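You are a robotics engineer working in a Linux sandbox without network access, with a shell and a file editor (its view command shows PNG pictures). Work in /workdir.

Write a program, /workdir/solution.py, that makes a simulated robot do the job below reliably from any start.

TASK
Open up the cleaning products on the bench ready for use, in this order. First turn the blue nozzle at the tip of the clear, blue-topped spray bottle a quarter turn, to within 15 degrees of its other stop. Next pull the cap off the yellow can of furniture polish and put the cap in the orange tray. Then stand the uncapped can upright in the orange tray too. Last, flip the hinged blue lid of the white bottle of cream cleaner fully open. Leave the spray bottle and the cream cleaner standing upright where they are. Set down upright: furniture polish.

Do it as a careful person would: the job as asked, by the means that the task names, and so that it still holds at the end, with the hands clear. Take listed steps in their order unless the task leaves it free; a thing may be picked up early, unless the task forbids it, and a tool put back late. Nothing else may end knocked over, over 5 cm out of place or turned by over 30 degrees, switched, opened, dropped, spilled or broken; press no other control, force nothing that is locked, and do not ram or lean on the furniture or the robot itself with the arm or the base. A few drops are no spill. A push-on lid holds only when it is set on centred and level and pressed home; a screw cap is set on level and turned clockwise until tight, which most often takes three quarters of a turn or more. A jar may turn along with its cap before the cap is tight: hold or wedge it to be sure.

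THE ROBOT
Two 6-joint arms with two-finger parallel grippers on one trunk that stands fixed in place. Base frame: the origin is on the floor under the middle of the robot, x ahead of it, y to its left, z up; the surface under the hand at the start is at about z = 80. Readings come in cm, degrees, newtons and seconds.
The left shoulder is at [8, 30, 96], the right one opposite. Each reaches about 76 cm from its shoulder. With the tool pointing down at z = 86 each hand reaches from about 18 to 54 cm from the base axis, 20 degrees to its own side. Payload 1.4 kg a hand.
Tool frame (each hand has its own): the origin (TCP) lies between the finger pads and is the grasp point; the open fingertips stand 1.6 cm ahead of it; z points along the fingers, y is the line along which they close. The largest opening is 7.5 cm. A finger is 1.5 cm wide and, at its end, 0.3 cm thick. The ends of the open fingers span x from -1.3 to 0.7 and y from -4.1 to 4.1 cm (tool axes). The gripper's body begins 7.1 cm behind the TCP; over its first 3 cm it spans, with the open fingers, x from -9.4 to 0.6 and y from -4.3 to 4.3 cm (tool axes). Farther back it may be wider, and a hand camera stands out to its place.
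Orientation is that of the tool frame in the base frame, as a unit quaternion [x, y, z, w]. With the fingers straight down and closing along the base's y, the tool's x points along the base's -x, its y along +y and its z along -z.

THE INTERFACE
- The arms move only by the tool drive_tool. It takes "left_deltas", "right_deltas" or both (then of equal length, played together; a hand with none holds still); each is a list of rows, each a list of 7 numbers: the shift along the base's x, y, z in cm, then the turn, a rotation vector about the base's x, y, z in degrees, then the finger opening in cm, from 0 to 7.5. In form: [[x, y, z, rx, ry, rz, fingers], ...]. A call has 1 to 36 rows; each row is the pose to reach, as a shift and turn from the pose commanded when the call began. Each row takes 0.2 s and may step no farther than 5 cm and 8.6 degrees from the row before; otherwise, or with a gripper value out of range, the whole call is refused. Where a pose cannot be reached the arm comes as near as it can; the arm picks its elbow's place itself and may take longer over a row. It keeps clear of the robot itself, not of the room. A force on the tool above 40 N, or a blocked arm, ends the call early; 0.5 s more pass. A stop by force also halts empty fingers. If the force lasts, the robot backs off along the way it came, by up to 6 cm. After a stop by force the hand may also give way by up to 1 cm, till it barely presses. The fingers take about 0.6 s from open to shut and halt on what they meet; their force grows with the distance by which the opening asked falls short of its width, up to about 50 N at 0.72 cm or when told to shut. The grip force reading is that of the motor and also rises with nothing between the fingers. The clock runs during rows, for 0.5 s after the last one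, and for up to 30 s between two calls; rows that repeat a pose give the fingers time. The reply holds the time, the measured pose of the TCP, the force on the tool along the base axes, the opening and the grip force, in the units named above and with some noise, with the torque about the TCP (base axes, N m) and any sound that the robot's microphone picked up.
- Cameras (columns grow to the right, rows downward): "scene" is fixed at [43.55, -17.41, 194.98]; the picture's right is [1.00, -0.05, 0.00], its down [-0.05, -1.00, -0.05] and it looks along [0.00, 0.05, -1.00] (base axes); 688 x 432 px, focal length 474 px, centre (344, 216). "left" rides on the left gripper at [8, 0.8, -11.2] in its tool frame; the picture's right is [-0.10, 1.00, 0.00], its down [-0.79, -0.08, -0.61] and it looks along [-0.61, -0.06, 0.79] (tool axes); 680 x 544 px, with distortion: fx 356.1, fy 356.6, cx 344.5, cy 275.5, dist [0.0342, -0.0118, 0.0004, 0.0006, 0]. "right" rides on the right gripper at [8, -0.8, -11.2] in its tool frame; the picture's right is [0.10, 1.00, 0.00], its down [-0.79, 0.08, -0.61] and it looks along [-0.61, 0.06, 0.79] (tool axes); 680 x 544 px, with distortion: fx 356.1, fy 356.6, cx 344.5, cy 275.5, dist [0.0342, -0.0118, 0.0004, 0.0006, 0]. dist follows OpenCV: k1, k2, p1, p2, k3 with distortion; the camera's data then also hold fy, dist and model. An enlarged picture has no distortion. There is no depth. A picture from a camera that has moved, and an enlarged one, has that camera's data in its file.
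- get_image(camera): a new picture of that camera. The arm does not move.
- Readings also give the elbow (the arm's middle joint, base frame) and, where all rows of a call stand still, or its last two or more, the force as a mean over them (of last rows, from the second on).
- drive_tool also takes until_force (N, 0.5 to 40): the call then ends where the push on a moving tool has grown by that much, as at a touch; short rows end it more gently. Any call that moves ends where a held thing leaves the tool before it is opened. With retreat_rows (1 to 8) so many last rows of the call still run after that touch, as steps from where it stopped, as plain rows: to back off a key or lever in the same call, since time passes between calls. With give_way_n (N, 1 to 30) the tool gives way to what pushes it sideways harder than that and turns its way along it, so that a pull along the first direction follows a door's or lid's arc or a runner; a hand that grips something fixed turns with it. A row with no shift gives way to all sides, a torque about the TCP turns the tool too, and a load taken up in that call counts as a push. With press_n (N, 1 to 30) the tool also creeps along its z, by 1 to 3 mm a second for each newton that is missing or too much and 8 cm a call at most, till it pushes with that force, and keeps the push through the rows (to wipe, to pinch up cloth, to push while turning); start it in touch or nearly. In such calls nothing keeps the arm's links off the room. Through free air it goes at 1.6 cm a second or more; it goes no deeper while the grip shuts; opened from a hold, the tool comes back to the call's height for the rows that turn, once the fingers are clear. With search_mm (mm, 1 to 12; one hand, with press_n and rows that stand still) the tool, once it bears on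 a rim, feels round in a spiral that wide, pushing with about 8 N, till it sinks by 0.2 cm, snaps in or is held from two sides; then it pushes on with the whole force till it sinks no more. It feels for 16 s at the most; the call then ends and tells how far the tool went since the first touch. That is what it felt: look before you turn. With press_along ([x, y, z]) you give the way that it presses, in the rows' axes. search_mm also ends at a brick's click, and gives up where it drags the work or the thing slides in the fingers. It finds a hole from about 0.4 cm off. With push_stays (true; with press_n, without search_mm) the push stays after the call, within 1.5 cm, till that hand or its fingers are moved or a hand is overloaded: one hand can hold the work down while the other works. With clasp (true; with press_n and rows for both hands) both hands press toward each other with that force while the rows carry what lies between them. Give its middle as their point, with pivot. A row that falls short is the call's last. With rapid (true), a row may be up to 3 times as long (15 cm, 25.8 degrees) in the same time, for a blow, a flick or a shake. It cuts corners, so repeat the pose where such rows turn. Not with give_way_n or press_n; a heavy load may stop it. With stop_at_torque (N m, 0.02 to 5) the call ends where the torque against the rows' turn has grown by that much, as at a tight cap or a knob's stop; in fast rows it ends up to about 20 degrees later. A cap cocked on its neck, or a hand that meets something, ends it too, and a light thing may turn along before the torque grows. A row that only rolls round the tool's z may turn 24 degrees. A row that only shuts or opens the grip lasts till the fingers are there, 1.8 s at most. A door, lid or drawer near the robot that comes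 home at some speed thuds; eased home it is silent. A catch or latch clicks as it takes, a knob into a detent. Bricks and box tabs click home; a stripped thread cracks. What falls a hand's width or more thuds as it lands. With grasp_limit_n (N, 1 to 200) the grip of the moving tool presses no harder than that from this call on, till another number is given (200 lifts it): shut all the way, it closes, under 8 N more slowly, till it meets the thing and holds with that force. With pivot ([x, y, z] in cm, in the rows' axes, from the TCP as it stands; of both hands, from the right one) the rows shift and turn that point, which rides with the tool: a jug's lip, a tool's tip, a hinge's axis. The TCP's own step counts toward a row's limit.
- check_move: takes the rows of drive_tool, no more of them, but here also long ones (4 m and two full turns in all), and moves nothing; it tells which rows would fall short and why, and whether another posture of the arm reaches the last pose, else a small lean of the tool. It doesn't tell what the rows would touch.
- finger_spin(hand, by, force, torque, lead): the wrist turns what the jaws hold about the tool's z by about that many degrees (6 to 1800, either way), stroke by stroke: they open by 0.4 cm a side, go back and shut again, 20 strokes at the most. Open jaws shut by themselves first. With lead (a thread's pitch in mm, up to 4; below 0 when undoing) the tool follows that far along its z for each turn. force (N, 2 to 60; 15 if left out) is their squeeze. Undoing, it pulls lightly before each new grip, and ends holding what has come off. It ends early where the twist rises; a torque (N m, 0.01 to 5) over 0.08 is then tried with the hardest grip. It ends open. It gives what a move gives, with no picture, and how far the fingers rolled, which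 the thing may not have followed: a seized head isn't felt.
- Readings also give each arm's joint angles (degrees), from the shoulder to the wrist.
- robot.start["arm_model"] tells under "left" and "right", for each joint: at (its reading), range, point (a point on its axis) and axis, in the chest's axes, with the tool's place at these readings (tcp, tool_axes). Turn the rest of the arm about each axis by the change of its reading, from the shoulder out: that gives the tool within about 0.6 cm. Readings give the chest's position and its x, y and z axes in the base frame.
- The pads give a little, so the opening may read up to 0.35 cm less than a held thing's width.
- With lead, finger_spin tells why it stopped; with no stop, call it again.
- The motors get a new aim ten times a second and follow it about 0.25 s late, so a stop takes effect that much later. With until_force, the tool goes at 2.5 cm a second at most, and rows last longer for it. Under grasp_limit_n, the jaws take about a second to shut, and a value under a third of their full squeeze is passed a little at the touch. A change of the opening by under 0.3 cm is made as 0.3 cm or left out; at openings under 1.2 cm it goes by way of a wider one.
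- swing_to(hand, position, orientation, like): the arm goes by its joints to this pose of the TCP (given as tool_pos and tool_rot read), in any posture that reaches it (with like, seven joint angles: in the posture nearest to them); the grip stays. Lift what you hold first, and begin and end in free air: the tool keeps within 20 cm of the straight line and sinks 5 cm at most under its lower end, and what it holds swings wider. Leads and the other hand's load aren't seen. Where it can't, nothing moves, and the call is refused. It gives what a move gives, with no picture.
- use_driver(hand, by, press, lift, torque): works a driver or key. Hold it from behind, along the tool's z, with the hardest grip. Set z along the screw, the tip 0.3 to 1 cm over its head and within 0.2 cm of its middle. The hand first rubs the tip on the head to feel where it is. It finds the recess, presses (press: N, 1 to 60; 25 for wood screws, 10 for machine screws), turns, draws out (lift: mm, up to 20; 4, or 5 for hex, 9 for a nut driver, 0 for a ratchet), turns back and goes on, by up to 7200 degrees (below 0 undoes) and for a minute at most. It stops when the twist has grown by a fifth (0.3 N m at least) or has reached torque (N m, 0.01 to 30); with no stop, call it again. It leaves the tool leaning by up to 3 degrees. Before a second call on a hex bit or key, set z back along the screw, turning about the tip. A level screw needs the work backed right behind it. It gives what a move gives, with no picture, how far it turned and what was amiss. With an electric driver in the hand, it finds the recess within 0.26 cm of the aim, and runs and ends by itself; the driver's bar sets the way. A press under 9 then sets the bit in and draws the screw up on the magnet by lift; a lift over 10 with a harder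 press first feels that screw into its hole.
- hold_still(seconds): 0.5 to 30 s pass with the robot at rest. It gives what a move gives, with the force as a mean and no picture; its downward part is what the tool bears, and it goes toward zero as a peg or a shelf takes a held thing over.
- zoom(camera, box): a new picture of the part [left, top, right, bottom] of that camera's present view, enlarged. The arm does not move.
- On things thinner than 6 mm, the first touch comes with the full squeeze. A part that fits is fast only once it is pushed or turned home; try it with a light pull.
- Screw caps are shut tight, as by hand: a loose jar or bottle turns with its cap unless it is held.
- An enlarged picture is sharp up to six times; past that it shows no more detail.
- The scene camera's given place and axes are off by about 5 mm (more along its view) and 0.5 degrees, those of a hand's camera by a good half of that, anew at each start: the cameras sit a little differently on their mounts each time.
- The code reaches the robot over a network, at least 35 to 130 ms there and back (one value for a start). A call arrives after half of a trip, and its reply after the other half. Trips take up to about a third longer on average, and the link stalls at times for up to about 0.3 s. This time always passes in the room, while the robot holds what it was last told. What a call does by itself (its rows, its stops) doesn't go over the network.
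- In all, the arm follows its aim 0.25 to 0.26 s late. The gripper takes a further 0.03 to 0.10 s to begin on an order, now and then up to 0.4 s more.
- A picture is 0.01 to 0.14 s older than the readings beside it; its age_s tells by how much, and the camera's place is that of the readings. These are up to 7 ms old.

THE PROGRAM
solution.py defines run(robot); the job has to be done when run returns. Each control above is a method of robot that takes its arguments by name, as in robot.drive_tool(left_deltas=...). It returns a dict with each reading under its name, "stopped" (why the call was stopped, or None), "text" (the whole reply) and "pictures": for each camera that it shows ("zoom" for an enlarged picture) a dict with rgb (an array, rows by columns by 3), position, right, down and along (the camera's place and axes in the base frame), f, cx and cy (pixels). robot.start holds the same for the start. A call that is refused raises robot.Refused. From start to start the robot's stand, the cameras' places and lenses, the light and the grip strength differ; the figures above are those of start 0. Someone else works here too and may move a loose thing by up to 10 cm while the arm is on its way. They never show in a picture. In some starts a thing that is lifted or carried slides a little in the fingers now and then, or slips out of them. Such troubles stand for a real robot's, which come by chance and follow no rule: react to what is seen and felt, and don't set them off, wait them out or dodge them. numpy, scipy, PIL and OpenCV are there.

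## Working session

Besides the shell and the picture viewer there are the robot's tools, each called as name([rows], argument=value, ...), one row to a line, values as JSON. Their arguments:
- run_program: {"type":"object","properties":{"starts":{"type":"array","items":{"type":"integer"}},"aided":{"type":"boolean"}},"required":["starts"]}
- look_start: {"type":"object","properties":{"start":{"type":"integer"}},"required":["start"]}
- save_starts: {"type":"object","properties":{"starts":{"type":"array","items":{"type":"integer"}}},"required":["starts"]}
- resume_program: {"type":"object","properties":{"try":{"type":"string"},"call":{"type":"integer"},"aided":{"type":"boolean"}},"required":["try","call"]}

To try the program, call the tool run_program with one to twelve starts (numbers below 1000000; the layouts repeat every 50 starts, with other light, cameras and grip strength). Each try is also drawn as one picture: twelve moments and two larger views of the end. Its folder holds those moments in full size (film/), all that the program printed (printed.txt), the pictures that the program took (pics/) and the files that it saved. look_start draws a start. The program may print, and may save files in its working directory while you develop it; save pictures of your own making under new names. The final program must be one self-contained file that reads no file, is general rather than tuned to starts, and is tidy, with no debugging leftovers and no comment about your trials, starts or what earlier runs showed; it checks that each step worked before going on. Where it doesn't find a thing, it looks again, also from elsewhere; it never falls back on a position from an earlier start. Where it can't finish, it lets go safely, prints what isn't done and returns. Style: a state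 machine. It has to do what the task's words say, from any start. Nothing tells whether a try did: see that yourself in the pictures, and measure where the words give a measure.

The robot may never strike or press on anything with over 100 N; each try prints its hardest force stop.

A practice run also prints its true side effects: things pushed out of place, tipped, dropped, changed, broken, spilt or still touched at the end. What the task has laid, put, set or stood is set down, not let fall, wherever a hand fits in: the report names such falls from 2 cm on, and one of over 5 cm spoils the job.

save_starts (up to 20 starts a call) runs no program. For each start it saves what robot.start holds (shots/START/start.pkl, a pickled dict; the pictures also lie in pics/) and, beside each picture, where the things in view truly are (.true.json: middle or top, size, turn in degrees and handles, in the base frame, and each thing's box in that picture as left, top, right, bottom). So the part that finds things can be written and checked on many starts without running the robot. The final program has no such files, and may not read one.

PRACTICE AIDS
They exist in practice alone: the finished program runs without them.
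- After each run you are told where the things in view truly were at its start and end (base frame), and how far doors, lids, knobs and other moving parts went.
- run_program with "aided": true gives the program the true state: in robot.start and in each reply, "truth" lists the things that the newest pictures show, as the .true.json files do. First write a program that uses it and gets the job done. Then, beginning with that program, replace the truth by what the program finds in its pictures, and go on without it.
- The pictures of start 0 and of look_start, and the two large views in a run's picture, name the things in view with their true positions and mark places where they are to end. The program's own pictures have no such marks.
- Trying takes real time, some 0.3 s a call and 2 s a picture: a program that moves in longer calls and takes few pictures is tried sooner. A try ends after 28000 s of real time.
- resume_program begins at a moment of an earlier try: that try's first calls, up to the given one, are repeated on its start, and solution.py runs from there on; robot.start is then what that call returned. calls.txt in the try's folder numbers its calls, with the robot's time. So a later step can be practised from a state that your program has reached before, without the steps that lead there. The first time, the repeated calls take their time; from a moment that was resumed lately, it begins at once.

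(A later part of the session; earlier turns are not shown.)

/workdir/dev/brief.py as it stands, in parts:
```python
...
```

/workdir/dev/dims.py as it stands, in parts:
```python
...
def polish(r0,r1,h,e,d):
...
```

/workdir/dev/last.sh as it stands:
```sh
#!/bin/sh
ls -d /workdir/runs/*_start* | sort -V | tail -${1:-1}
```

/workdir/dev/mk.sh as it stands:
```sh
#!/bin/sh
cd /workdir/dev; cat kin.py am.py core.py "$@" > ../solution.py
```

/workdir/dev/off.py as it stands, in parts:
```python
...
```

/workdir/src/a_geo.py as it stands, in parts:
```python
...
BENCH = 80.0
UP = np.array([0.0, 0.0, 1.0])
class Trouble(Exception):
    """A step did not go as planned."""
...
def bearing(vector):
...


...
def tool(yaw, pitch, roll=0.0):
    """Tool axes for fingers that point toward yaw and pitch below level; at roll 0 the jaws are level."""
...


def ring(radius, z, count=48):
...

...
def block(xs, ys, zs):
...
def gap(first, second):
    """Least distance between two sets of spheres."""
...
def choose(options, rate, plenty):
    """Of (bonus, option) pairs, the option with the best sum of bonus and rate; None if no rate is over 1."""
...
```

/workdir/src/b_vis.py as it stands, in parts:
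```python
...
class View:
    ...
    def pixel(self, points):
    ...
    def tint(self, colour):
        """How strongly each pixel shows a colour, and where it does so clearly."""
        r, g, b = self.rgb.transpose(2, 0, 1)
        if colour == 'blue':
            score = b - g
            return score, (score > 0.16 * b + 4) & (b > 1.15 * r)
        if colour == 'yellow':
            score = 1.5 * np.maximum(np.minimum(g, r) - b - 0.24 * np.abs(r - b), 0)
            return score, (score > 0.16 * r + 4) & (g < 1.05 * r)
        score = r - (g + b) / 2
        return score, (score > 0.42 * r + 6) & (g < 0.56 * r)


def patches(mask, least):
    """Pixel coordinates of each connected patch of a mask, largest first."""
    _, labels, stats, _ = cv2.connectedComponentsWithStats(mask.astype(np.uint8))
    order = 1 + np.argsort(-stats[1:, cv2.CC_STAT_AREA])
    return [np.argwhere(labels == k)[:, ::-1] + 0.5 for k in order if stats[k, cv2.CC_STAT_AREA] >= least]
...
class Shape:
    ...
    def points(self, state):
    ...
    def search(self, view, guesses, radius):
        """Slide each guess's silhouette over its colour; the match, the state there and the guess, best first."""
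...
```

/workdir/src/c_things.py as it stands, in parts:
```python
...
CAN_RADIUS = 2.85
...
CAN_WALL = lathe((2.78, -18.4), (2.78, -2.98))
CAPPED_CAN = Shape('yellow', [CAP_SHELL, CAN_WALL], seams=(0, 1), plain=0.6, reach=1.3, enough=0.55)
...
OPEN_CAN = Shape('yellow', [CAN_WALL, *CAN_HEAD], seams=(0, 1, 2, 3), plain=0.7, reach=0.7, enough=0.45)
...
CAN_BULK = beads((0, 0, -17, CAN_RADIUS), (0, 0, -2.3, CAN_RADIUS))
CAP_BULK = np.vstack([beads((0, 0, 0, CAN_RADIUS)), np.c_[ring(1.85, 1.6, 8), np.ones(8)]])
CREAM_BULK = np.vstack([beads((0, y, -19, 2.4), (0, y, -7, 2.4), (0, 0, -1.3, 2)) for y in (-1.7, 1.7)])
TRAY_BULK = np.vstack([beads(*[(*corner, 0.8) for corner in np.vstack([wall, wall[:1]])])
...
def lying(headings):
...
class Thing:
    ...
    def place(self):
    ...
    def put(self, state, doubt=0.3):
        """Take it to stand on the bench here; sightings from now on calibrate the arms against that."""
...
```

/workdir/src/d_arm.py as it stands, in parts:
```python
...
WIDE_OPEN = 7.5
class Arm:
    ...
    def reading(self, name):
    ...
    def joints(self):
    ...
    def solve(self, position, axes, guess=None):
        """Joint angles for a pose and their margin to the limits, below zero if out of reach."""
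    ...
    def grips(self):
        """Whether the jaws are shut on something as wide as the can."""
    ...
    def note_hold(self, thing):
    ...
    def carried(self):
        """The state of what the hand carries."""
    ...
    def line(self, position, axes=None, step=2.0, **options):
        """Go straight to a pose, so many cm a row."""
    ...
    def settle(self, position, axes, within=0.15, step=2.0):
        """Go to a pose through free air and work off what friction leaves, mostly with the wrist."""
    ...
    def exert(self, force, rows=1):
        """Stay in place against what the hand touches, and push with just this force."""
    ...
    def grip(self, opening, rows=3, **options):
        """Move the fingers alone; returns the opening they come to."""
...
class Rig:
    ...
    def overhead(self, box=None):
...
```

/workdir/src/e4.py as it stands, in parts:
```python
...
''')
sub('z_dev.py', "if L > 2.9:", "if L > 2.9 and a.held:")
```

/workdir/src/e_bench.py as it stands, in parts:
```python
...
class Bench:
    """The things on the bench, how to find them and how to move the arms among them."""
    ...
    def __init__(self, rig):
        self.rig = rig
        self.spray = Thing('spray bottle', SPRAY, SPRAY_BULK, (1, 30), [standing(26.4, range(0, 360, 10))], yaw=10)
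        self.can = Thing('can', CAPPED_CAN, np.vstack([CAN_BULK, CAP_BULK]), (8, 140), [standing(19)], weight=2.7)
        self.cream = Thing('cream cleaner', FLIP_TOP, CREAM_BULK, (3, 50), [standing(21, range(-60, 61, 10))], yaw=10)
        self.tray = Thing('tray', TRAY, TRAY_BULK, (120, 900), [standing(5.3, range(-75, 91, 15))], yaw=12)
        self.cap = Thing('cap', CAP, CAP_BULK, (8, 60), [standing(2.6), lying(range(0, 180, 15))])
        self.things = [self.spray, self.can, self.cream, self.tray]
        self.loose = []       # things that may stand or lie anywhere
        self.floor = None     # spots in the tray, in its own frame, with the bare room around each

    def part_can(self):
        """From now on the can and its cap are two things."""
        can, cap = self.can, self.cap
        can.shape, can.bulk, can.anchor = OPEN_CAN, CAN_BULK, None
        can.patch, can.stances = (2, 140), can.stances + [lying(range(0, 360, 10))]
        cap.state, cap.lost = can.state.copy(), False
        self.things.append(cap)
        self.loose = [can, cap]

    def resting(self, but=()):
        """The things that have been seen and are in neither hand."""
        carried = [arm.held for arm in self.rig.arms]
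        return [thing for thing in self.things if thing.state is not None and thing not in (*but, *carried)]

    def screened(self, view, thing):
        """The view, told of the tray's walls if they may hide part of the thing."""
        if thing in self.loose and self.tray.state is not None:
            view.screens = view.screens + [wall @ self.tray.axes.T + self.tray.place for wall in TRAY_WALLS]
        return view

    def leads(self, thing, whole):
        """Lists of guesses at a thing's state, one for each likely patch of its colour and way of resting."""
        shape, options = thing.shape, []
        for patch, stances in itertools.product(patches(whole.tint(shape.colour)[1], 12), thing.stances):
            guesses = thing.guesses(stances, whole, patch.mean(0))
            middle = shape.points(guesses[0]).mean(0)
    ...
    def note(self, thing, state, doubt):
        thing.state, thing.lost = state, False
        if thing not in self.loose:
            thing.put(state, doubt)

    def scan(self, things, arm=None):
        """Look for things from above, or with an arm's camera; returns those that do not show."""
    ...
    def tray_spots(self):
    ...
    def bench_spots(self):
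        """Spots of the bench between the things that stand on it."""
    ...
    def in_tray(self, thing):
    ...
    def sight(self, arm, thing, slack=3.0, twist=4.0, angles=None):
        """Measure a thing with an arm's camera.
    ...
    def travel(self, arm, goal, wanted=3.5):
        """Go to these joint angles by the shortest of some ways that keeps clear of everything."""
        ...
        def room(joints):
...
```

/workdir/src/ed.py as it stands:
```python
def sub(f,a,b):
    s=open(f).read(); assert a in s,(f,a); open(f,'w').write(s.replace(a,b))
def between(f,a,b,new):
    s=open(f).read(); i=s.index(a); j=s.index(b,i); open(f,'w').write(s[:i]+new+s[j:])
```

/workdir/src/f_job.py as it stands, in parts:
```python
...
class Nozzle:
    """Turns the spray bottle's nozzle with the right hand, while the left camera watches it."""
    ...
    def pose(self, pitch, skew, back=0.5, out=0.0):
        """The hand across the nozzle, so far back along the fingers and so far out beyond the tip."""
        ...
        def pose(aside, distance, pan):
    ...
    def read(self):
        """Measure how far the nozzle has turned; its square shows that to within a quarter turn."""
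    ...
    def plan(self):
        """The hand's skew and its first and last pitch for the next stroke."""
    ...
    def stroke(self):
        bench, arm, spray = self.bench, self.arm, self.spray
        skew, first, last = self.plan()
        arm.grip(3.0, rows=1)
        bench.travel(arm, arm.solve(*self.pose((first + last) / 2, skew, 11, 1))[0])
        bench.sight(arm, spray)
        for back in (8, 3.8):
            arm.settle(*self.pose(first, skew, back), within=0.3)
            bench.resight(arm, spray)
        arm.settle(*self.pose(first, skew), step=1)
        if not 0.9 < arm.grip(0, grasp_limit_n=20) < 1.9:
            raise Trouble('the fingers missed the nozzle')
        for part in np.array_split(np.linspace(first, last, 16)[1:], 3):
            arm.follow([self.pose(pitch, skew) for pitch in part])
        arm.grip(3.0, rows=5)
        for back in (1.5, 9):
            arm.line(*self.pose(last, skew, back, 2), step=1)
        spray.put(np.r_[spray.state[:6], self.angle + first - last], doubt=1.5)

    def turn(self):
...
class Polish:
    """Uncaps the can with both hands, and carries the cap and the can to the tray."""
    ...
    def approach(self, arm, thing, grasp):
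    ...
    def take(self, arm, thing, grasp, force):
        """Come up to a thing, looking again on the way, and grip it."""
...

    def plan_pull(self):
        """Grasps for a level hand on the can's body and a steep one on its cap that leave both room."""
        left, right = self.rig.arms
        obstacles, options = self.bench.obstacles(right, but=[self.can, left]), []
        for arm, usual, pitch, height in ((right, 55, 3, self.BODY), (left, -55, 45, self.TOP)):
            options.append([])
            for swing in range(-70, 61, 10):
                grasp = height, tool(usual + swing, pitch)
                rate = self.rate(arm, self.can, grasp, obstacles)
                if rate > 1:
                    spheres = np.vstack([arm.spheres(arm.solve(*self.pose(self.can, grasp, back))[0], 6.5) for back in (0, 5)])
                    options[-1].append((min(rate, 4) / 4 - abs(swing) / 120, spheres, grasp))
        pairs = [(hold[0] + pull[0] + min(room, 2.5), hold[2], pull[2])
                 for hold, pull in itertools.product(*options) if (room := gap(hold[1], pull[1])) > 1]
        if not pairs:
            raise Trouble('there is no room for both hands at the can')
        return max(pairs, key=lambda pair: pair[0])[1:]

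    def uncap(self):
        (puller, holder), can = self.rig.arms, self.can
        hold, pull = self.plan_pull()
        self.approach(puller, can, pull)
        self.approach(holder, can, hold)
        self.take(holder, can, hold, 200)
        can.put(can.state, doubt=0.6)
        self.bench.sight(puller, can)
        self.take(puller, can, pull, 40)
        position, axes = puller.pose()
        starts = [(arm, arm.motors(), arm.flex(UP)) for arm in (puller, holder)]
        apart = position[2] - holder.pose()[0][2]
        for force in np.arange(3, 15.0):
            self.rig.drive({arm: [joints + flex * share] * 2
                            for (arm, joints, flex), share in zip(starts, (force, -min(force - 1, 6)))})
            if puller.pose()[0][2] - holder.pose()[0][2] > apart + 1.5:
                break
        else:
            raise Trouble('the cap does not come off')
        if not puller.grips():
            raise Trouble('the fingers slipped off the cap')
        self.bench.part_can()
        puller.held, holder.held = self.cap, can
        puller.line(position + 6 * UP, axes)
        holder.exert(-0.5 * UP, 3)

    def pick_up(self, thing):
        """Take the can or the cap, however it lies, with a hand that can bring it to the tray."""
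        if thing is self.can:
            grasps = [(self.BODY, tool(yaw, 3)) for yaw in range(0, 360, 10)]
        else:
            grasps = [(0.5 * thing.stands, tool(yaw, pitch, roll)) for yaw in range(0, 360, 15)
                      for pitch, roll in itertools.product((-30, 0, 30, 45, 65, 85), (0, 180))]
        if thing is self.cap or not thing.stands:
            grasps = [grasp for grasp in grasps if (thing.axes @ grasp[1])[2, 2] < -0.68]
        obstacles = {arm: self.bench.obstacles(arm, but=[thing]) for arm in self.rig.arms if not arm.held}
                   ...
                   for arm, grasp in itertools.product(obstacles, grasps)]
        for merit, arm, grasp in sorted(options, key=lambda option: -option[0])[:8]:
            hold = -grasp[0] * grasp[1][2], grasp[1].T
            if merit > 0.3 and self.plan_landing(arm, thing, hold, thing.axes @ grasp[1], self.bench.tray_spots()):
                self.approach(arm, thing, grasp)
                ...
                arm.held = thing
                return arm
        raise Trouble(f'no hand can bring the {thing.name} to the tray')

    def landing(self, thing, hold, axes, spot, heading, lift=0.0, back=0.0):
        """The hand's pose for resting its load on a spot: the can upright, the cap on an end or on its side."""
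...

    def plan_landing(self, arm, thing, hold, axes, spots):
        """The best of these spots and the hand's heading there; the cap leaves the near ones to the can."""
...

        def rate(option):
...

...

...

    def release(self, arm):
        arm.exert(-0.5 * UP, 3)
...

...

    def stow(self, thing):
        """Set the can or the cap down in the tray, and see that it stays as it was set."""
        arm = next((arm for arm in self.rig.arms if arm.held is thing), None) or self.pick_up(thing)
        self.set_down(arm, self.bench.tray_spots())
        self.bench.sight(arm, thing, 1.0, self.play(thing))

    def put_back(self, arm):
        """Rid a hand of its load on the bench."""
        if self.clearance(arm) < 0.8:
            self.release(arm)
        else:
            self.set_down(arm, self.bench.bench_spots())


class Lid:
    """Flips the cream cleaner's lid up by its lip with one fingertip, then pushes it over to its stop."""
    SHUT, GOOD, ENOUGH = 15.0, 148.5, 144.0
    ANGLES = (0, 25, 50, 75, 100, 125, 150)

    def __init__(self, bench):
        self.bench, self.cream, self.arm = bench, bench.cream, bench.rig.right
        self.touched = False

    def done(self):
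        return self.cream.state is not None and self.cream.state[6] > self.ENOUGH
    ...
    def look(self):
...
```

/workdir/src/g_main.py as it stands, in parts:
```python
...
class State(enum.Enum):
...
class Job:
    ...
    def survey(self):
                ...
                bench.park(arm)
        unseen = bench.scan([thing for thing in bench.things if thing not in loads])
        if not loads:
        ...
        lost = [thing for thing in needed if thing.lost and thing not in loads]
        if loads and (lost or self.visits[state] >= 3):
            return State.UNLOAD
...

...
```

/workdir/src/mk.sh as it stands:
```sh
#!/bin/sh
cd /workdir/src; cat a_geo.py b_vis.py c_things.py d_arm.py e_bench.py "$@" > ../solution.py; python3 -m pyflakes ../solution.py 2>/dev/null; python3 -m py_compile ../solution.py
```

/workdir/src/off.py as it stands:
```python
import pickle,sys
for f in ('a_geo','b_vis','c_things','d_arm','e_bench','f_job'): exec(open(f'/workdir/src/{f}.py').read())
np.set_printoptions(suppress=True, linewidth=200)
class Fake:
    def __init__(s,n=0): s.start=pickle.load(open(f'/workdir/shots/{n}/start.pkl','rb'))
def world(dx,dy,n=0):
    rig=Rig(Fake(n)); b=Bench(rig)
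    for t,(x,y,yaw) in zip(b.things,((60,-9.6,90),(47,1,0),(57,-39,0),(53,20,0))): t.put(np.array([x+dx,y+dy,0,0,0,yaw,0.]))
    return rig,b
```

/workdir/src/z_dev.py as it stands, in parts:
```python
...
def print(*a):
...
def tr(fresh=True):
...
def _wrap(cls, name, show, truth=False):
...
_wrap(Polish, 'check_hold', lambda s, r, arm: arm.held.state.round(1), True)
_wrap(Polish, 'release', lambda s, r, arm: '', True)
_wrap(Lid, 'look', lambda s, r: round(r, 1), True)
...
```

View /workdir/pics/s.png

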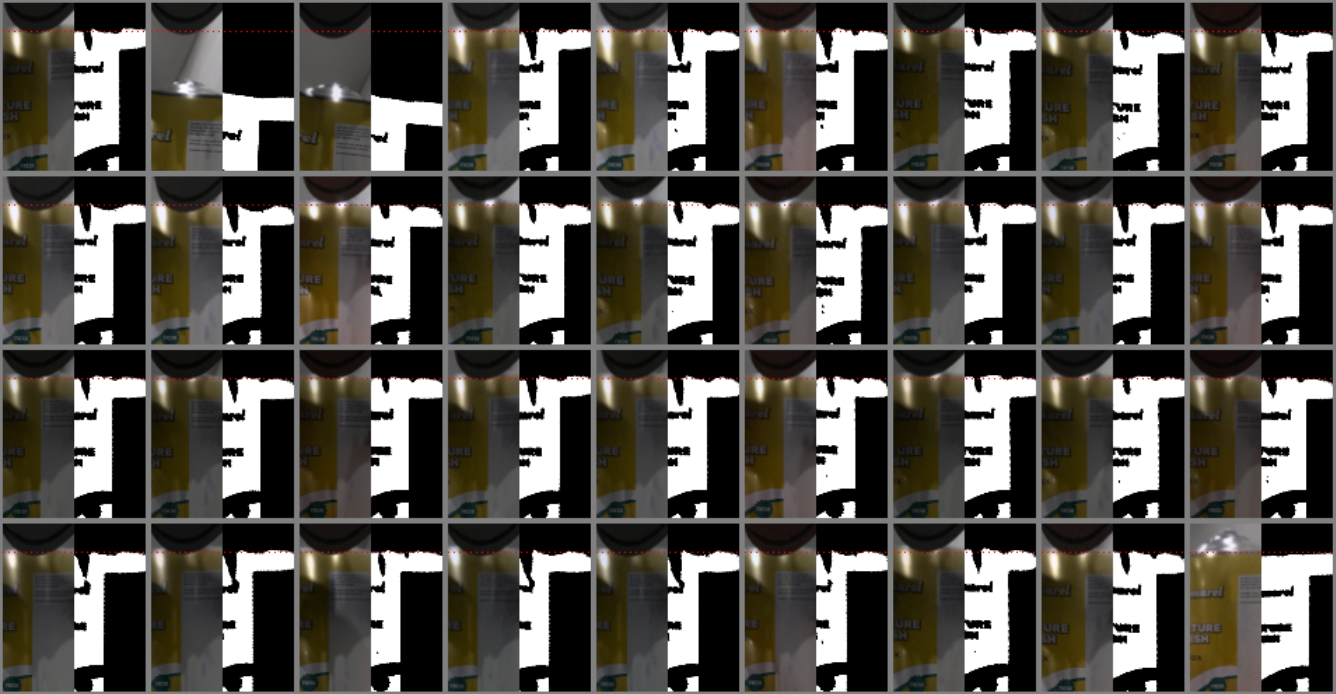

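```bash
cd /workdir/src; cp f_job.py /tmp/f_job_037.py; cp e_bench.py /tmp/e_bench_037.py; cp g_main.py /tmp/g_main_037.py; cat > t16.py <<'E'
exec(open('/workdir/src/off.py').read())
rig,b=world(0,0)
print(rig.left.model['range'], rig.left.chain.used)
for dx,dy in ((0,0),(5,0),(-5,5),(5,5),(0,5),(-5,10),(5,10),(6.5,-1.5)):
    rig,b=world(dx,dy); P=Polish(b)
    for a in rig.arms:
        j=a.solve(*b.PARKED[a.side])[0]; a.joints=lambda j=j: j
    hold,pull=P.plan_pull()
    out=[]
    for pitch in (45,35):
      for sw in (-75,-65,-55,-45,-35):
        g=(1.0,tool(sw,pitch)); pos,ax=P.pose(b.can,g,0)
        out.append('%d:%.0f/%.0f'%(sw,rig.left.solve(pos,ax)[1],rig.left.solve(pos+6*UP,ax)[1]))
      out.append('|')
    print(dx,dy,round(bearing(hold[1][:,2])),round(bearing(pull[1][:,2])),*out)
E
python3 t16.py
```

```text
[[-148.0, 173.0], [-88.0, 118.0], [0.0, 0.0], [2.0, 175.0], [-88.0, 88.0], [2.0, 178.0], [-118.0, 118.0]] [0, 1, 3, 4, 5, 6]
0 0 65 -45 -75:42/26 -65:50/35 -55:55/40 -45:57/43 -35:58/44 | -75:50/45 -65:58/54 -55:68/59 -45:76/62 -35:75/63 |
5 0 55 -55 -75:27/-2 -65:37/9 -55:43/21 -45:47/27 -35:49/29 | -75:46/27 -65:55/39 -55:61/46 -45:64/50 -35:66/52 |
-5 5 75 -35 -75:46/32 -65:53/39 -55:58/44 -45:61/47 -35:62/48 | -75:47/46 -65:55/55 -55:62/60 -45:59/63 -35:58/64 |
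5 5 55 -55 -75:32/2 -65:42/23 -55:49/32 -45:54/38 -35:56/41 | -75:44/33 -65:52/45 -55:60/53 -45:70/57 -35:73/60 |
0 5 65 -45 -75:40/25 -65:49/34 -55:54/40 -45:58/44 -35:60/46 | -75:45/41 -65:53/51 -55:63/58 -45:70/62 -35:68/64 |
-5 10 65 -45 -75:41/27 -65:50/36 -55:56/42 -45:59/46 -35:62/48 | -75:42/40 -65:50/50 -55:59/57 -45:55/61 -35:54/64 |
5 10 55 -55 -75:29/10 -65:40/24 -55:48/33 -45:54/39 -35:57/43 | -75:41/28 -65:47/42 -55:56/52 -45:65/58 -35:75/62 |
6.5 -1.5 55 -55 -75:11/-5 -65:26/-3 -55:34/-0 -45:38/12 -35:40/16 | -75:37/13 -65:47/30 -55:54/38 -45:58/43 -35:59/44 |
```

```bash
cd /workdir/src; cat > e5.py <<'E'
from ed import *
f='f_job.py'
between(f,"    def plan_pull(self):","    def uncap(self):",'''    def plan_pull(self):
        """Grasps for a level hand on the can's body and a steep one on its cap that leave both room."""
        left, right = self.rig.arms
        obstacles, options = self.bench.obstacles(right, but=[self.can, left]), []
        for arm, usual, pitch, height, rise in ((right, 55, 3, self.BODY, 0), (left, -55, 45, self.TOP, 9)):
            options.append([])
            for swing in range(-70, 61, 10):
                grasp = height, tool(usual + swing, pitch)
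                rate = min(self.rate(arm, self.can, grasp, obstacles),
                           1.5 + arm.solve(*self.pose(self.can, (height + rise, grasp[1]), 0))[1] / 8)
                if rate > 0.8:
                    spheres = np.vstack([arm.spheres(arm.solve(*self.pose(self.can, grasp, back))[0], 6.5) for back in (0, 5)])
                    options[-1].append((min(rate, 4) / 4 - abs(swing) / 120, spheres, grasp))
        pairs = [(hold[0] + pull[0] + min(room, 2.5), hold[2], pull[2])
                 for hold, pull in itertools.product(*options) if (room := gap(hold[1], pull[1])) > 1]
        if not pairs:
            raise Trouble('there is no room for both hands at the can')
        return max(pairs, key=lambda pair: pair[0])[1:]

''')
sub(f,"self.plan_landing(arm, thing, hold, thing.axes @ grasp[1], self.bench.tray_spots())","self.plan_landing(arm, thing, hold, thing.axes @ grasp[1], *self.tray_spots(thing))")
between(f,"    def plan_landing(","    def release(",'''    def tray_spots(self, thing):
        """Spots of the tray's floor and how well each is liked; the cap leaves the near ones to the can."""
        spots = self.bench.tray_spots()
        return spots, np.linalg.norm(spots[:, :2] - self.can.place[:2], axis=1) * (0.15 if thing is self.cap else -0.1)

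    def plan_landing(self, arm, thing, hold, axes, spots, liking):
        """The best of these spots and the hand's heading there."""
        obstacles = self.bench.obstacles(arm, but=[thing])
        others = np.vstack([other.spheres() for other in self.bench.resting(but=[thing])])
        rooms = np.minimum(spots[:, 3], (cdist(spots[:, :2], others[:, :2]) - others[:, 3]).min(1)) - CAN_RADIUS
        bonuses = np.where(rooms > 0.6, np.minimum(rooms, 1.5) * 2 + liking, -np.inf)
        present = bearing(axes[:, 2] - axes[:, 0])
        headings = [heading for heading in present + np.arange(-210, 211, 15) if abs(heading) < 110]
        options = [(bonuses[k] - abs(heading - present) / 100, (spots[k, :3], heading))
                   for k in np.argsort(-bonuses)[:40] if rooms[k] > 0.6 for heading in headings]

        def rate(option):
            poses = [self.landing(thing, hold, axes, *option, lift, back) for lift, back in ((0, 0), (self.HOVER, 0), (0.5, 4), (1, 9))]
            return self.bench.rate(arm, poses, obstacles, WIDE_OPEN) + 0.5

        return choose(options, rate, 2.5)

    def play(self, thing):
        """How far a load's lean is left to the camera; the can's label can mimic a lean."""
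        return 1.5 if thing is self.can else 8.0

    def sinkage(self, arm):
        """How far the can is below its supposed place, by where its yellow wall ends."""
        can, drops = self.can, np.arange(-1, 8, 0.1)
        view = arm.look(OPEN_CAN.points(can.state), 2)
        facing = bearing((view.origin - can.place) @ can.axes)
        rim = turn([[0, 0, facing + aside] for aside in range(-50, 51, 4)]) @ CAN_WALL[48]
        pixels = view.pixel((rim - drops[:, None, None] * UP) @ can.axes.T + can.place).astype(np.float32)
        yellow = cv2.remap(view.tint('yellow')[1].astype(np.float32), pixels[..., 0], pixels[..., 1], cv2.INTER_NEAREST)
        return drops[np.argmax(yellow.mean(1) > 0.4)]

    def check_hold(self, arm):
        """Make sure that the load is still there, and see how it sits in the fingers by now."""
        thing = arm.held
        if not arm.grips():
            raise Trouble(f'the {thing.name} has slipped from the fingers')
        thing.state = arm.carried()
        if thing is self.can and (sinkage := self.sinkage(arm)) > 0.5:
            thing.state[:3] -= sinkage * thing.axes[:, 2]
        with contextlib.suppress(Trouble):
            self.bench.sight(arm, thing, 1.0, self.play(thing))
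        arm.note_hold(thing)

    def precarious(self, arm):
        """Whether the can has slid down so far that it is held near its top."""
        return arm.held is self.can and -arm.hold[0] @ arm.hold[1][:, 2] > self.BODY + 2

    def clearance(self, arm):
        """How high the load is above the bench."""
        arm.held.state = arm.carried()
        return arm.held.shape.points(arm.held.state)[:, 2].min() - BENCH - 0.6 * (arm.held is self.can and arm.held.stands)

    def hoist(self, arm):
        """Lift the load high enough to pass over the tray's rim, and see that it has come along."""
        position, axes = arm.pose()
        rise = self.HOVER - self.clearance(arm)
        if rise > self.HOVER - 1:
            arm.exert(0.9 * arm.held.weight * UP, 3)
        if rise > 1:
            arm.settle(position + (rise + 0.4) * UP, axes, within=0.8, step=1)
            self.check_hold(arm)

    def set_down(self, arm, spots, liking):
        """Bring the load over the best of these spots, lower it until it comes to rest, and let go."""
        thing = arm.held
        choice = self.plan_landing(arm, thing, arm.hold, arm.pose()[1], spots, liking)
        if choice is None:
            raise Trouble(f'there is no room to set the {thing.name} down')

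        def pose(lift):
            return self.landing(thing, arm.hold, arm.pose()[1], *choice, lift)

        def height():
            return arm.pose()[0][2] - pose(0)[0][2]

        if np.linalg.norm(arm.pose()[0] - pose(height())[0]) > 1.5:
            self.hoist(arm)
            self.bench.travel(arm, arm.solve(*pose(self.HOVER), arm.joints())[0], wanted=1.5)
            arm.settle(*pose(self.HOVER), within=0.4, step=1)
            self.check_hold(arm)
        if height() > 2:
            arm.settle(*pose(1.5), within=0.4, step=1)
            self.check_hold(arm)
        arm.line(*pose(min(height(), 1.0)), step=1)
        stalls = 0
        for _ in range(12):
            before = height()
            arm.line(*pose(before - 0.6), step=0.3)
            stalls = stalls + 1 if before - height() < 0.2 else 0
            if stalls == 2:
                break
        if stalls < 2 or height() > 1.6:
            raise Trouble(f'the {thing.name} does not come to rest on its spot')
        self.release(arm)

''')
between(f,"    def stow(self, thing):","class Lid:",'''    def stow(self, thing):
        """Set the can or the cap down in the tray, and see that it stays as it was set."""
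        arm = next((arm for arm in self.rig.arms if arm.held is thing), None) or self.pick_up(thing)
        self.check_hold(arm)
        if not self.precarious(arm):
            self.hoist(arm)
        if self.precarious(arm):
            raise Trouble('the can has slid down in the fingers')
        self.set_down(arm, *self.tray_spots(thing))
        self.bench.sight(arm, thing, 1.0, self.play(thing))

    def put_back(self, arm):
        """Rid a hand of its load on the nearest free spot, which is right below it if possible."""
        self.check_hold(arm)
        if self.clearance(arm) < 0.5:
            return self.release(arm)
        spots, below = np.vstack([self.bench.tray_spots(), self.bench.bench_spots()]), arm.held.place[:2]
        distances = np.linalg.norm(spots[:, :2] - below, axis=1)
        if distances.min() < 2:
            spots[distances.argmin(), :2] = below
        self.set_down(arm, spots, -np.linalg.norm(spots[:, :2] - below, axis=1))


''')
sub('g_main.py',"if loads and (lost or self.visits[state] >= 3):","if loads and (lost or self.visits[state] >= 4 or any(map(self.polish.precarious, self.rig.arms))):")
E
python3 e5.py; python3 t16.py | cut -c1-20; sed -n '/def bench_spots/,/def in_tray/p' e_bench.py
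```

```text
[[-148.0, 173.0], [-
0 0 65 -45 -75:42/26
5 0 55 -35 -75:27/-2
-5 5 75 -35 -75:46/3
5 5 55 -45 -75:32/2 
0 5 65 -45 -75:40/25
-5 10 65 -45 -75:41/
5 10 55 -55 -75:29/1
6.5 -1.5 55 -55 -75:
    def bench_spots(self):
        """Spots of the bench between the things that stand on it."""
        corners = np.array([thing.place for thing in (self.spray, self.cream, self.tray) if thing.state is not None])
        middles = np.vstack([np.linspace(a, b, 15) for a, b in itertools.product(corners, corners)])
        spots = np.unique(np.round(np.vstack([middles - [x, 0, 0] for x in (0, 4, 8)]) / 2) * 2, axis=0)
        return np.c_[spots[:, :2], np.full((len(spots), 2), [BENCH, np.inf])]

    def in_tray(self, thing):
```

```bash
cd /workdir/src; cat > e6.py <<'E'
from ed import *
f='e_bench.py'
sub(f,"""        self.loose = [can, cap]

""","""        self.loose = [can, cap]

    def join_can(self):
        \"\"\"The can and its cap are one thing again.\"\"\"
        can = self.can
        can.shape, can.bulk, can.stances = CAPPED_CAN, CAPPED_BULK, can.stances[:1]
        can.put(can.state)
        self.things.remove(self.cap)
        self.loose = []

    def recapped(self):
        \"\"\"Whether the cap has dropped back onto the can, whose top then shows yellow from above.\"\"\"
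        if not (self.loose and self.cap.lost and self.can.stands):
            return False
        view = self.rig.overhead()
        return view.sample('yellow', ring(1.5, 0.5) + self.can.place).mean() > 0.7

""")
sub(f,"CAPPED_CAN, np.vstack([CAN_BULK, CAP_BULK]), (8, 140)","CAPPED_CAN, CAPPED_BULK, (2, 140)")
sub(f,"""        can.patch, can.stances = (2, 140), can.stances + [lying(range(0, 360, 10))]
""","""        can.stances = can.stances + [lying(range(0, 360, 10))]
""")
sub(f,"""        thing.state, thing.lost = state, False
        if thing not in self.loose:
""","""        thing.state, thing.anchor, thing.lost = state, None, False
        if thing not in self.loose or thing is self.can and thing.stands and not self.in_tray(thing):
""")
sub(f,"""        return np.c_[spots[:, :2], np.full((len(spots), 2), [BENCH, np.inf])]
""","""        spots = spots[(np.abs((spots - self.tray.place) @ self.tray.axes)[:, :2] > [13.5, 11.3]).any(1)]
        return np.c_[spots[:, :2], np.full((len(spots), 2), [BENCH, np.inf])]
""")
sub(f,'''"""Spots of the bench between the things that stand on it."""''','''"""Spots of the bench between the things that stand on it, in the same form as those of the tray."""''')
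sub('c_things.py',"CREAM_BULK =","CAPPED_BULK = np.vstack([CAN_BULK, CAP_BULK])\nCREAM_BULK =")
sub('b_vis.py',"""        return score, (score > 0.42 * r + 6) & (g < 0.56 * r)
""","""        return score, (score > 0.42 * r + 6) & (g < 0.56 * r)

    def sample(self, colour, points):
        \"\"\"Whether the picture shows a colour at each of these points.\"\"\"
        pixels = np.clip(self.pixel(points), 0, self.size - 1).astype(int)
        return self.tint(colour)[1][pixels[..., 1], pixels[..., 0]]
""")
f='f_job.py'
between(f,"        pixels = view.pixel((rim - drops","    def check_hold","""        yellow = view.sample('yellow', (rim - drops[:, None, None] * UP) @ can.axes.T + can.place)
        return drops[np.argmax(yellow.mean(1) > 0.4)]

""")
between(f,"        for merit, arm, grasp in sorted(options","        raise Trouble(f'no hand can bring","""        tried = set()
        for merit, arm, grasp in sorted(options, key=lambda option: -option[0]):
            hold, kind = (-grasp[0] * grasp[1][2], grasp[1].T), (arm, *grasp[1][2].round(1))
            if merit > 0.3 and kind not in tried and self.plan_landing(arm, thing, hold, thing.axes @ grasp[1], *self.tray_spots(thing)):
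                self.approach(arm, thing, grasp)
                self.take(arm, thing, grasp, 200 if thing is self.can else 40)
                arm.held, thing.anchor = thing, None
                return arm
            tried.add(kind)
""")
sub('g_main.py',"""        unseen = bench.scan(""","""        if bench.recapped():
            if loads:
                return State.UNLOAD
            bench.join_can()
        unseen = bench.scan(""")
sub('z_dev.py',"_wrap(Polish, 'release'","_wrap(Polish, 'sinkage', lambda s, r, arm: round(r, 1))\n_wrap(Polish, 'release'")
E
python3 e6.py; ./mk.sh f_job.py g_main.py z_dev.py
cat > t17.py <<'E'
exec(open('/workdir/src/off.py').read())
import time
def setup(dx,dy):
    rig,b=world(dx,dy); P=Polish(b)
    for a in rig.arms:
        j=a.solve(*b.PARKED[a.side])[0]; a.joints=lambda j=j: j
    for t in b.things: t.lost=False
    grid = block(np.arange(-11.5, 11.6, 0.25), np.arange(-9.25, 9.3, 0.25), [-4.9]).reshape(93, 75, 3)
    bare=((grid[...,0]<-0.8)|(grid[...,1]<-6)).astype(np.uint8)
    room = cv2.distanceTransform(np.pad(bare, 1), cv2.DIST_L2, 5)[1:-1, 1:-1] / 4
    b.floor=np.c_[grid[2::4, 1::4].reshape(-1, 3), room[2::4, 1::4].ravel()]
    b.part_can(); b.cap.state=np.r_[b.tray.place[:2]+[-5,3],83,0,0,0,0]
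    return rig,b,P
class Stop(Exception): pass
def attempt(P,thing):
    def ap(arm,thing,grasp):
        ax=thing.axes@grasp[1]
        raise Stop(f'{arm.side} z={ax[:,2].round(2)} x={ax[:,0].round(2)} land={P.plan_landing(arm, thing, (-grasp[0] * grasp[1][2], grasp[1].T), ax, *P.tray_spots(thing))}')
    P.approach=ap; t=time.time()
    try: P.pick_up(thing)
    except (Stop,Trouble) as e: return f'{e} {time.time()-t:.1f}s'
if __name__=='__main__':
  for dx,dy in ((0,0),(5,0),(-5,5),(5,5),(0,5),(-5,10),(5,10)):
    rig,b,P=setup(dx,dy); b.can.state[:2]+=[-1,-1]
    print(dx,dy,attempt(P,b.can))
E
python3 t17.py
```

```text
0 0 left z=[ 1.    0.   -0.05] x=[-0.05  0.   -1.  ] land=(array([46. , 16. , 80.4]), np.float64(0.0)) 0.4s
5 0 left z=[ 1.    0.   -0.05] x=[-0.05  0.   -1.  ] land=(array([51. , 16. , 80.4]), np.float64(0.0)) 0.4s
-5 5 left z=[ 1.    0.   -0.05] x=[-0.05  0.   -1.  ] land=(array([42. , 21. , 80.4]), np.float64(15.0)) 0.6s
5 5 left z=[ 1.    0.   -0.05] x=[-0.05  0.   -1.  ] land=(array([51. , 21. , 80.4]), np.float64(0.0)) 0.4s
0 5 left z=[ 1.    0.   -0.05] x=[-0.05  0.   -1.  ] land=(array([46. , 21. , 80.4]), np.float64(15.0)) 0.4s
-5 10 right z=[ 0.98  0.17 -0.05] x=[-0.05 -0.01 -1.  ] land=(array([41. , 26. , 80.4]), np.float64(10.0)) 0.4s
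5 10 left z=[ 1.    0.   -0.05] x=[-0.05  0.   -1.  ] land=(array([51. , 26. , 80.4]), np.float64(0.0)) 0.4s
```

run_program(starts=[531,316], aided=true)

```text
start 531: the program ran to its end; ended at 304 s after 292 calls; force stops 0; side effects: none; picture: runs/038_start531/film.png
truly, at the start (base frame, cm): blue nozzle middle [65.0, 0.4, 106.4], turned to 0.0 degrees (shut 0.0, open 90.0); furniture polish can middle [52.0, 11.0, 89.7], turned -90.0 degrees; tray top [58.0, 30.0, 80.4], turned 0.0 degrees; cream cleaner flip lid middle [62.0, -29.0, 101.0], turned to -0.0 degrees (shut 0.0, open 150.0); plastic tray middle [58.0, 30.0, 82.6], turned 0.0 degrees; cream cleaner middle [62.0, -29.0, 90.3], turned -90.0 degrees; lid middle [52.0, 11.0, 99.0], turned -90.0 degrees; checked cloth middle [63.4, 31.0, 80.7], its own corners [[69.6, 37.7, 80.9], [69.2, 38.0, 81.0], [69.4, 36.2, 81.3], [68.9, 36.1, 81.3]], 26% lying open; blue-topped spray bottle middle [65.0, -5.0, 90.7], turned -90.0 degrees; top drawer middle [69.0, 47.0, 68.6], slid to 0.0 (shut 0.0, open 47.5); spray head middle [65.0, -4.8, 94.1], turned -90.0 degrees; blue trigger middle [65.0, 0.5, 102.8], turned to -0.0 degrees (shut 0.0, open 30.0)
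truly, at the end (base frame, cm): blue nozzle middle [65.1, 0.4, 106.4], turned to 87.4 degrees (shut 0.0, open 90.0); furniture polish can middle [50.8, 25.9, 90.1], turned -89.0 degrees; tray top [58.0, 30.0, 80.4], turned 0.0 degrees; cream cleaner flip lid middle [65.7, -29.0, 101.4], turned to 150.0 degrees (shut 0.0, open 150.0); cream cleaner middle [61.8, -29.0, 90.3], turned -90.0 degrees; lid middle [53.6, 32.6, 83.0], turned -90.0 degrees; plastic tray middle [58.0, 30.0, 82.6], turned 0.0 degrees
truly, parts that move: blue nozzle turns from 0 (shut) to 90 (open) degrees: 0 at the start, 0 to 87.4 on the way, 87.4 at the end; cream cleaner flip lid turns from 0 (shut) to 150 (open) degrees: -0 at the start, -0 to 150 on the way, 150 at the end; top drawer slides from 0 (shut) to 475 (open) mm: 0 at the start, 0 to 0 on the way, 0 at the end; blue trigger turns from 0 (shut) to 30 (open) degrees: -0 at the start, -0 to -0 on the way, -0 at the end; second drawer slides from 0 (shut) to 475 (open) mm: 0 at the start, 0 to 0 on the way, 0 at the end; kitchen cleaner trigger turns from 0 (shut) to 20 (open) degrees: -0 at the start, -0 to -0 on the way, -0 at the end

start 316: the program ran to its end; ended at 337 s after 327 calls; force stops 0; side effects: none; picture: runs/038_start316/film.png
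truly, at the start (base frame, cm): blue nozzle middle [65.0, -9.6, 106.4], turned to 0.0 degrees (shut 0.0, open 90.0); furniture polish can middle [52.0, 1.0, 89.7], turned -90.0 degrees; tray top [58.0, 20.0, 80.4], turned 0.0 degrees; cream cleaner flip lid middle [62.0, -39.0, 101.0], turned to -0.0 degrees (shut 0.0, open 150.0); plastic tray middle [58.0, 20.0, 82.6], turned 0.0 degrees; cream cleaner middle [62.0, -39.0, 90.3], turned -90.0 degrees; checked cloth middle [63.4, 21.0, 80.7], its own corners [[69.6, 27.7, 80.9], [69.2, 28.0, 81.0], [69.4, 26.2, 81.3], [68.9, 26.1, 81.3]], 26% lying open; blue-topped spray bottle middle [65.0, -15.0, 90.7], turned -90.0 degrees; lid middle [52.0, 1.0, 99.0], turned -90.0 degrees; spray head middle [65.0, -14.8, 94.1], turned -90.0 degrees; blue trigger middle [65.0, -9.5, 102.8], turned to -0.0 degrees (shut 0.0, open 30.0); top drawer middle [69.0, 37.0, 68.6], slid to 0.0 (shut 0.0, open 47.5); second drawer middle [69.0, 37.0, 56.4], slid to 0.0 (shut 0.0, open 47.5)
truly, at the end (base frame, cm): blue nozzle middle [65.2, -9.4, 106.4], turned to 82.1 degrees (shut 0.0, open 90.0); furniture polish can middle [52.1, 14.9, 90.1], turned -90.0 degrees; tray top [58.0, 20.0, 80.4], turned 0.0 degrees; cream cleaner flip lid middle [65.9, -39.0, 101.4], turned to 150.0 degrees (shut 0.0, open 150.0); cream cleaner middle [61.9, -39.0, 90.3], turned -90.0 degrees; lid middle [52.2, 21.8, 83.0], turned -76.0 degrees; spray head middle [65.0, -14.5, 94.1], turned -92.0 degrees
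truly, parts that move: blue nozzle turns from 0 (shut) to 90 (open) degrees: 0 at the start, 0 to 82.2 on the way, 82.1 at the end; cream cleaner flip lid turns from 0 (shut) to 150 (open) degrees: -0 at the start, -0 to 150 on the way, 150 at the end; blue trigger turns from 0 (shut) to 30 (open) degrees: -0 at the start, -0 to -0 on the way, -0 at the end; top drawer slides from 0 (shut) to 475 (open) mm: 0 at the start, 0 to 0 on the way, 0 at the end; second drawer slides from 0 (shut) to 475 (open) mm: 0 at the start, 0 to 0 on the way, 0 at the end; kitchen cleaner trigger turns from 0 (shut) to 20 (open) degrees: -0 at the start, -0 to -0 on the way, -0 at the end
```

```bash
cd /workdir; python3 dev/brief.py 2; for d in $(dev/last.sh 2); do awk '/STATE STOW_CAN/{f=1} /STATE LID/{f=0} f' $d/out.txt | grep -v '     cal\|scene q\|^   T$' | cut -c1-170 | head -70; echo; done
```

```text
038_start316 |NOZZLE 0.9(0.0) <Could not turn the spray bottle's nozzle: the right arm does not reach that far.> |RECOVER |NOZZLE 0.1(0.0) 38.6(39.2) 68.0(66.4) 83.3(82.1) |UNCAP |STOW_CAP |STOW_CAN |LID 74.7 149.7 minq SPRAY:0.85 CAPPED:0.72 CAP:0.93 OPEN_C:0.63 FLIP_T:0.75
    leads 1 2.97
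038_start531 |NOZZLE 0.3(0.0) 25.0(25.7) 63.3(62.0) 81.6(81.6) 85.5(87.4) |UNCAP |STOW_CAP |STOW_CAN |LID 72.3 150.1 minq SPRAY:0.82 CAPPED:0.7 CAP:0.87 OPEN_C:0.56 FLIP_T:0.76
    leads 4 3.29
STATE STOW_CAN
  sinkage -0.0
  fit67 OPEN_CAN right q 0.70 [51.24  0.54 98.8  -0.12  0.3  -0.04  0.  ] d [-0.1  -0.11 -0.11 -0.04  0.03 -0.04  0.  ]
  check_hold [51.2  0.5 98.8 -0.1  0.3  0.   0. ]
  LEAD right 2.97
  settle 2 [-0.12  0.02 -0.44]
  sinkage 0.1
  fit68 OPEN_CAN right q 0.64 [ 51.11   0.46 106.2    0.75  -0.31  -0.08   0.  ] d [ 0.02 -0.06  0.03  0.57 -0.4  -0.08  0.  ]
  check_hold [ 51.1   0.5 106.2   0.7  -0.3  -0.    0. ]
   T can=[51.9, 1.0, 96.9]/0
  plan_landing (array([51.13303299, 14.58084042, 80.4       ]), np.float64(54.6878107947643))
  settle 1 [0.03 0.01 0.02]
  sinkage 0.1
  fit72 OPEN_CAN right q 0.65 [ 51.13  14.55 106.61   0.41  -0.2   -0.03   0.  ] d [-0.03 -0.04 -0.01  0.4  -0.1  -0.03  0.  ]
  check_hold [ 51.1  14.5 106.6   0.4  -0.2   0.    0. ]
   T can=[51.9, 15.1, 97.1]/1
  settle 1 [-0.11 -0.13  0.15]
  sinkage 0.1
  fit73 OPEN_CAN right q 0.65 [ 50.97  14.46 101.02   0.14  -0.09  -0.04   0.  ] d [-0.05  0.04 -0.03 -0.08 -0.07 -0.04  0.  ]
  check_hold [ 51.   14.5 101.    0.1  -0.1   0.    0. ]
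   T can=[51.8, 14.9, 91.6]/1
  release 
   T can=[52.1, 14.9, 90.1]/0
  fit74 OPEN_CAN right q 0.63 [51.45 14.57 99.64  0.27  0.13  0.01  0.  ] d [ 0.4  -0.04  0.18 -0.17  0.62  0.01  0.  ]
STATE SURVEY

STATE STOW_CAN
  sinkage 0.1
  fit52 OPEN_CAN right q 0.66 [52.59 10.43 99.14  0.45  0.07  0.    0.  ] d [-0.12 -0.05 -0.12 -0.05 -0.04  0.    0.  ]
  check_hold [52.6 10.4 99.1  0.5  0.1 -0.   0. ]
  LEAD right 3.29
  settle 2 [-0.29  0.05 -0.53]
  sinkage 0.2
  fit53 OPEN_CAN right q 0.56 [ 52.51  10.6  106.34   0.84   0.26   0.06   0.  ] d [0.21 0.17 0.25 0.01 0.2  0.06 0.  ]
  check_hold [ 52.5  10.6 106.3   0.8   0.3  -0.    0. ]
   T can=[51.4, 11.4, 96.5]/1
  plan_landing (array([51.95051022, 25.28907239, 80.4       ]), np.float64(53.66121936363473))
  LEAD right 2.96
  settle 1 [-0.03 -0.13 -0.15]
  sinkage 0.1
  fit54 OPEN_CAN right q 0.63 [ 51.78  25.1  106.2   -0.13  -0.64   0.09   0.  ] d [-0.13 -0.13 -0.25  0.35 -0.54  0.09  0.  ]
  check_hold [ 51.8  25.1 106.2  -0.1  -0.6   0.    0. ]
   T can=[50.9, 25.5, 96.3]/1
  LEAD right 3.06
  settle 1 [-0.02  0.15 -0.14]
  sinkage -0.0
  fit55 OPEN_CAN right q 0.66 [ 51.92  25.32 100.77   0.08  -0.43   0.07   0.  ] d [ 0.02 -0.13  0.02  0.18 -0.2   0.07  0.  ]
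  check_hold [ 51.9  25.3 100.8   0.1  -0.4   0.    0. ]
   T can=[50.9, 25.8, 90.9]/2
  LEAD right 3.06
  release 
   T can=[50.8, 25.9, 90.1]/0
  fit56 OPEN_CAN right q 0.62 [ 52.    25.32 100.19   0.41   0.03   0.02   0.  ] d [ 0.14 -0.02  0.29 -0.25  0.35  0.02  0.  ]
STATE SURVEY
```

```bash
cd /workdir/src; cat > e7.py <<'E'
from ed import *
sub('f_job.py',"""        bench.sight(arm, spray)
        for back in (8, 3.8):""","""        bench.sight(arm, spray)
        skew, first, last = self.plan()
        for back in (8, 3.8):""")
E
python3 e7.py
cat > z_fault.py <<'E'

# dev only: self-made faults, chosen by the start number's thousands
import os, re
_m = re.search(r'start(\d+)', os.getcwd())
MODE = int(_m[1]) // 1000 if _m else 0
print('DEV mode', MODE, os.getcwd())
ONCE = set()
def once(k):
    if k in ONCE: return False
    ONCE.add(k); return True
if 0 < MODE < 100:
    Nozzle.done = lambda self: True
    Lid.done = lambda self: True
def drop(arm):
    arm.rig.readings = arm.rig.robot.drive_tool(**{f'{arm.side}_deltas': [[0, 0, 0, 0, 0, 0, 7.0]] * 6 + [[0, 0, 0, 0, 0, 0, 7.0]] * 2})
    tr(); print('DEV dropped')
_hoist = Polish.hoist
def hoist(self, arm):
    if MODE in (1, 2) and arm.held is self.can and once('h'):
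        pos, ax = arm.pose(); arm.opening = 6.2; arm.grip(6.2)
        arm.line(pos + (4.3 if MODE == 1 else 7.5) * UP + 1.0 * ax[:, 2], step=1); arm.grip(0, grasp_limit_n=200); print('DEV slid', arm.reading('gripper_width'))
        if MODE == 2: raise Trouble('DEV left the tool')
        arm.rise = 1
        arm.line(arm.pose()[0] + 2.5 * UP, step=1); self.check_hold(arm); return
    _hoist(self, arm)
    if MODE == 5 and arm.held is self.cap and once('h'):
        arm.line(arm.pose()[0] - 1.5 * UP, step=1); drop(arm); raise Trouble('DEV left the tool')
Polish.hoist = hoist
_travel = Bench.travel
def travel(self, arm, goal, wanted=3.5):
    share = {3: 0.15, 4: 1.0, 8: 0.4, 9: 0.7}.get(MODE) if arm.held is self.can else {6: 0.35, 7: 0.8}.get(MODE) if arm.held else None
    if share and once('t'):
        p0, p1 = arm.pose(), arm.chain.pose(goal)
        mid = p0[0] + share * (p1[0] - p0[0]); mid[2] = max(mid[2], p0[0][2] - 4) if arm.held is self.cap and share < .5 else mid[2]
        arm.line(mid, step=1.5); drop(arm); raise Trouble('DEV left the tool')
    _travel(self, arm, goal, wanted)
Bench.travel = travel
E
./mk.sh f_job.py g_main.py z_dev.py z_fault.py
```

```text
(no output)
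```

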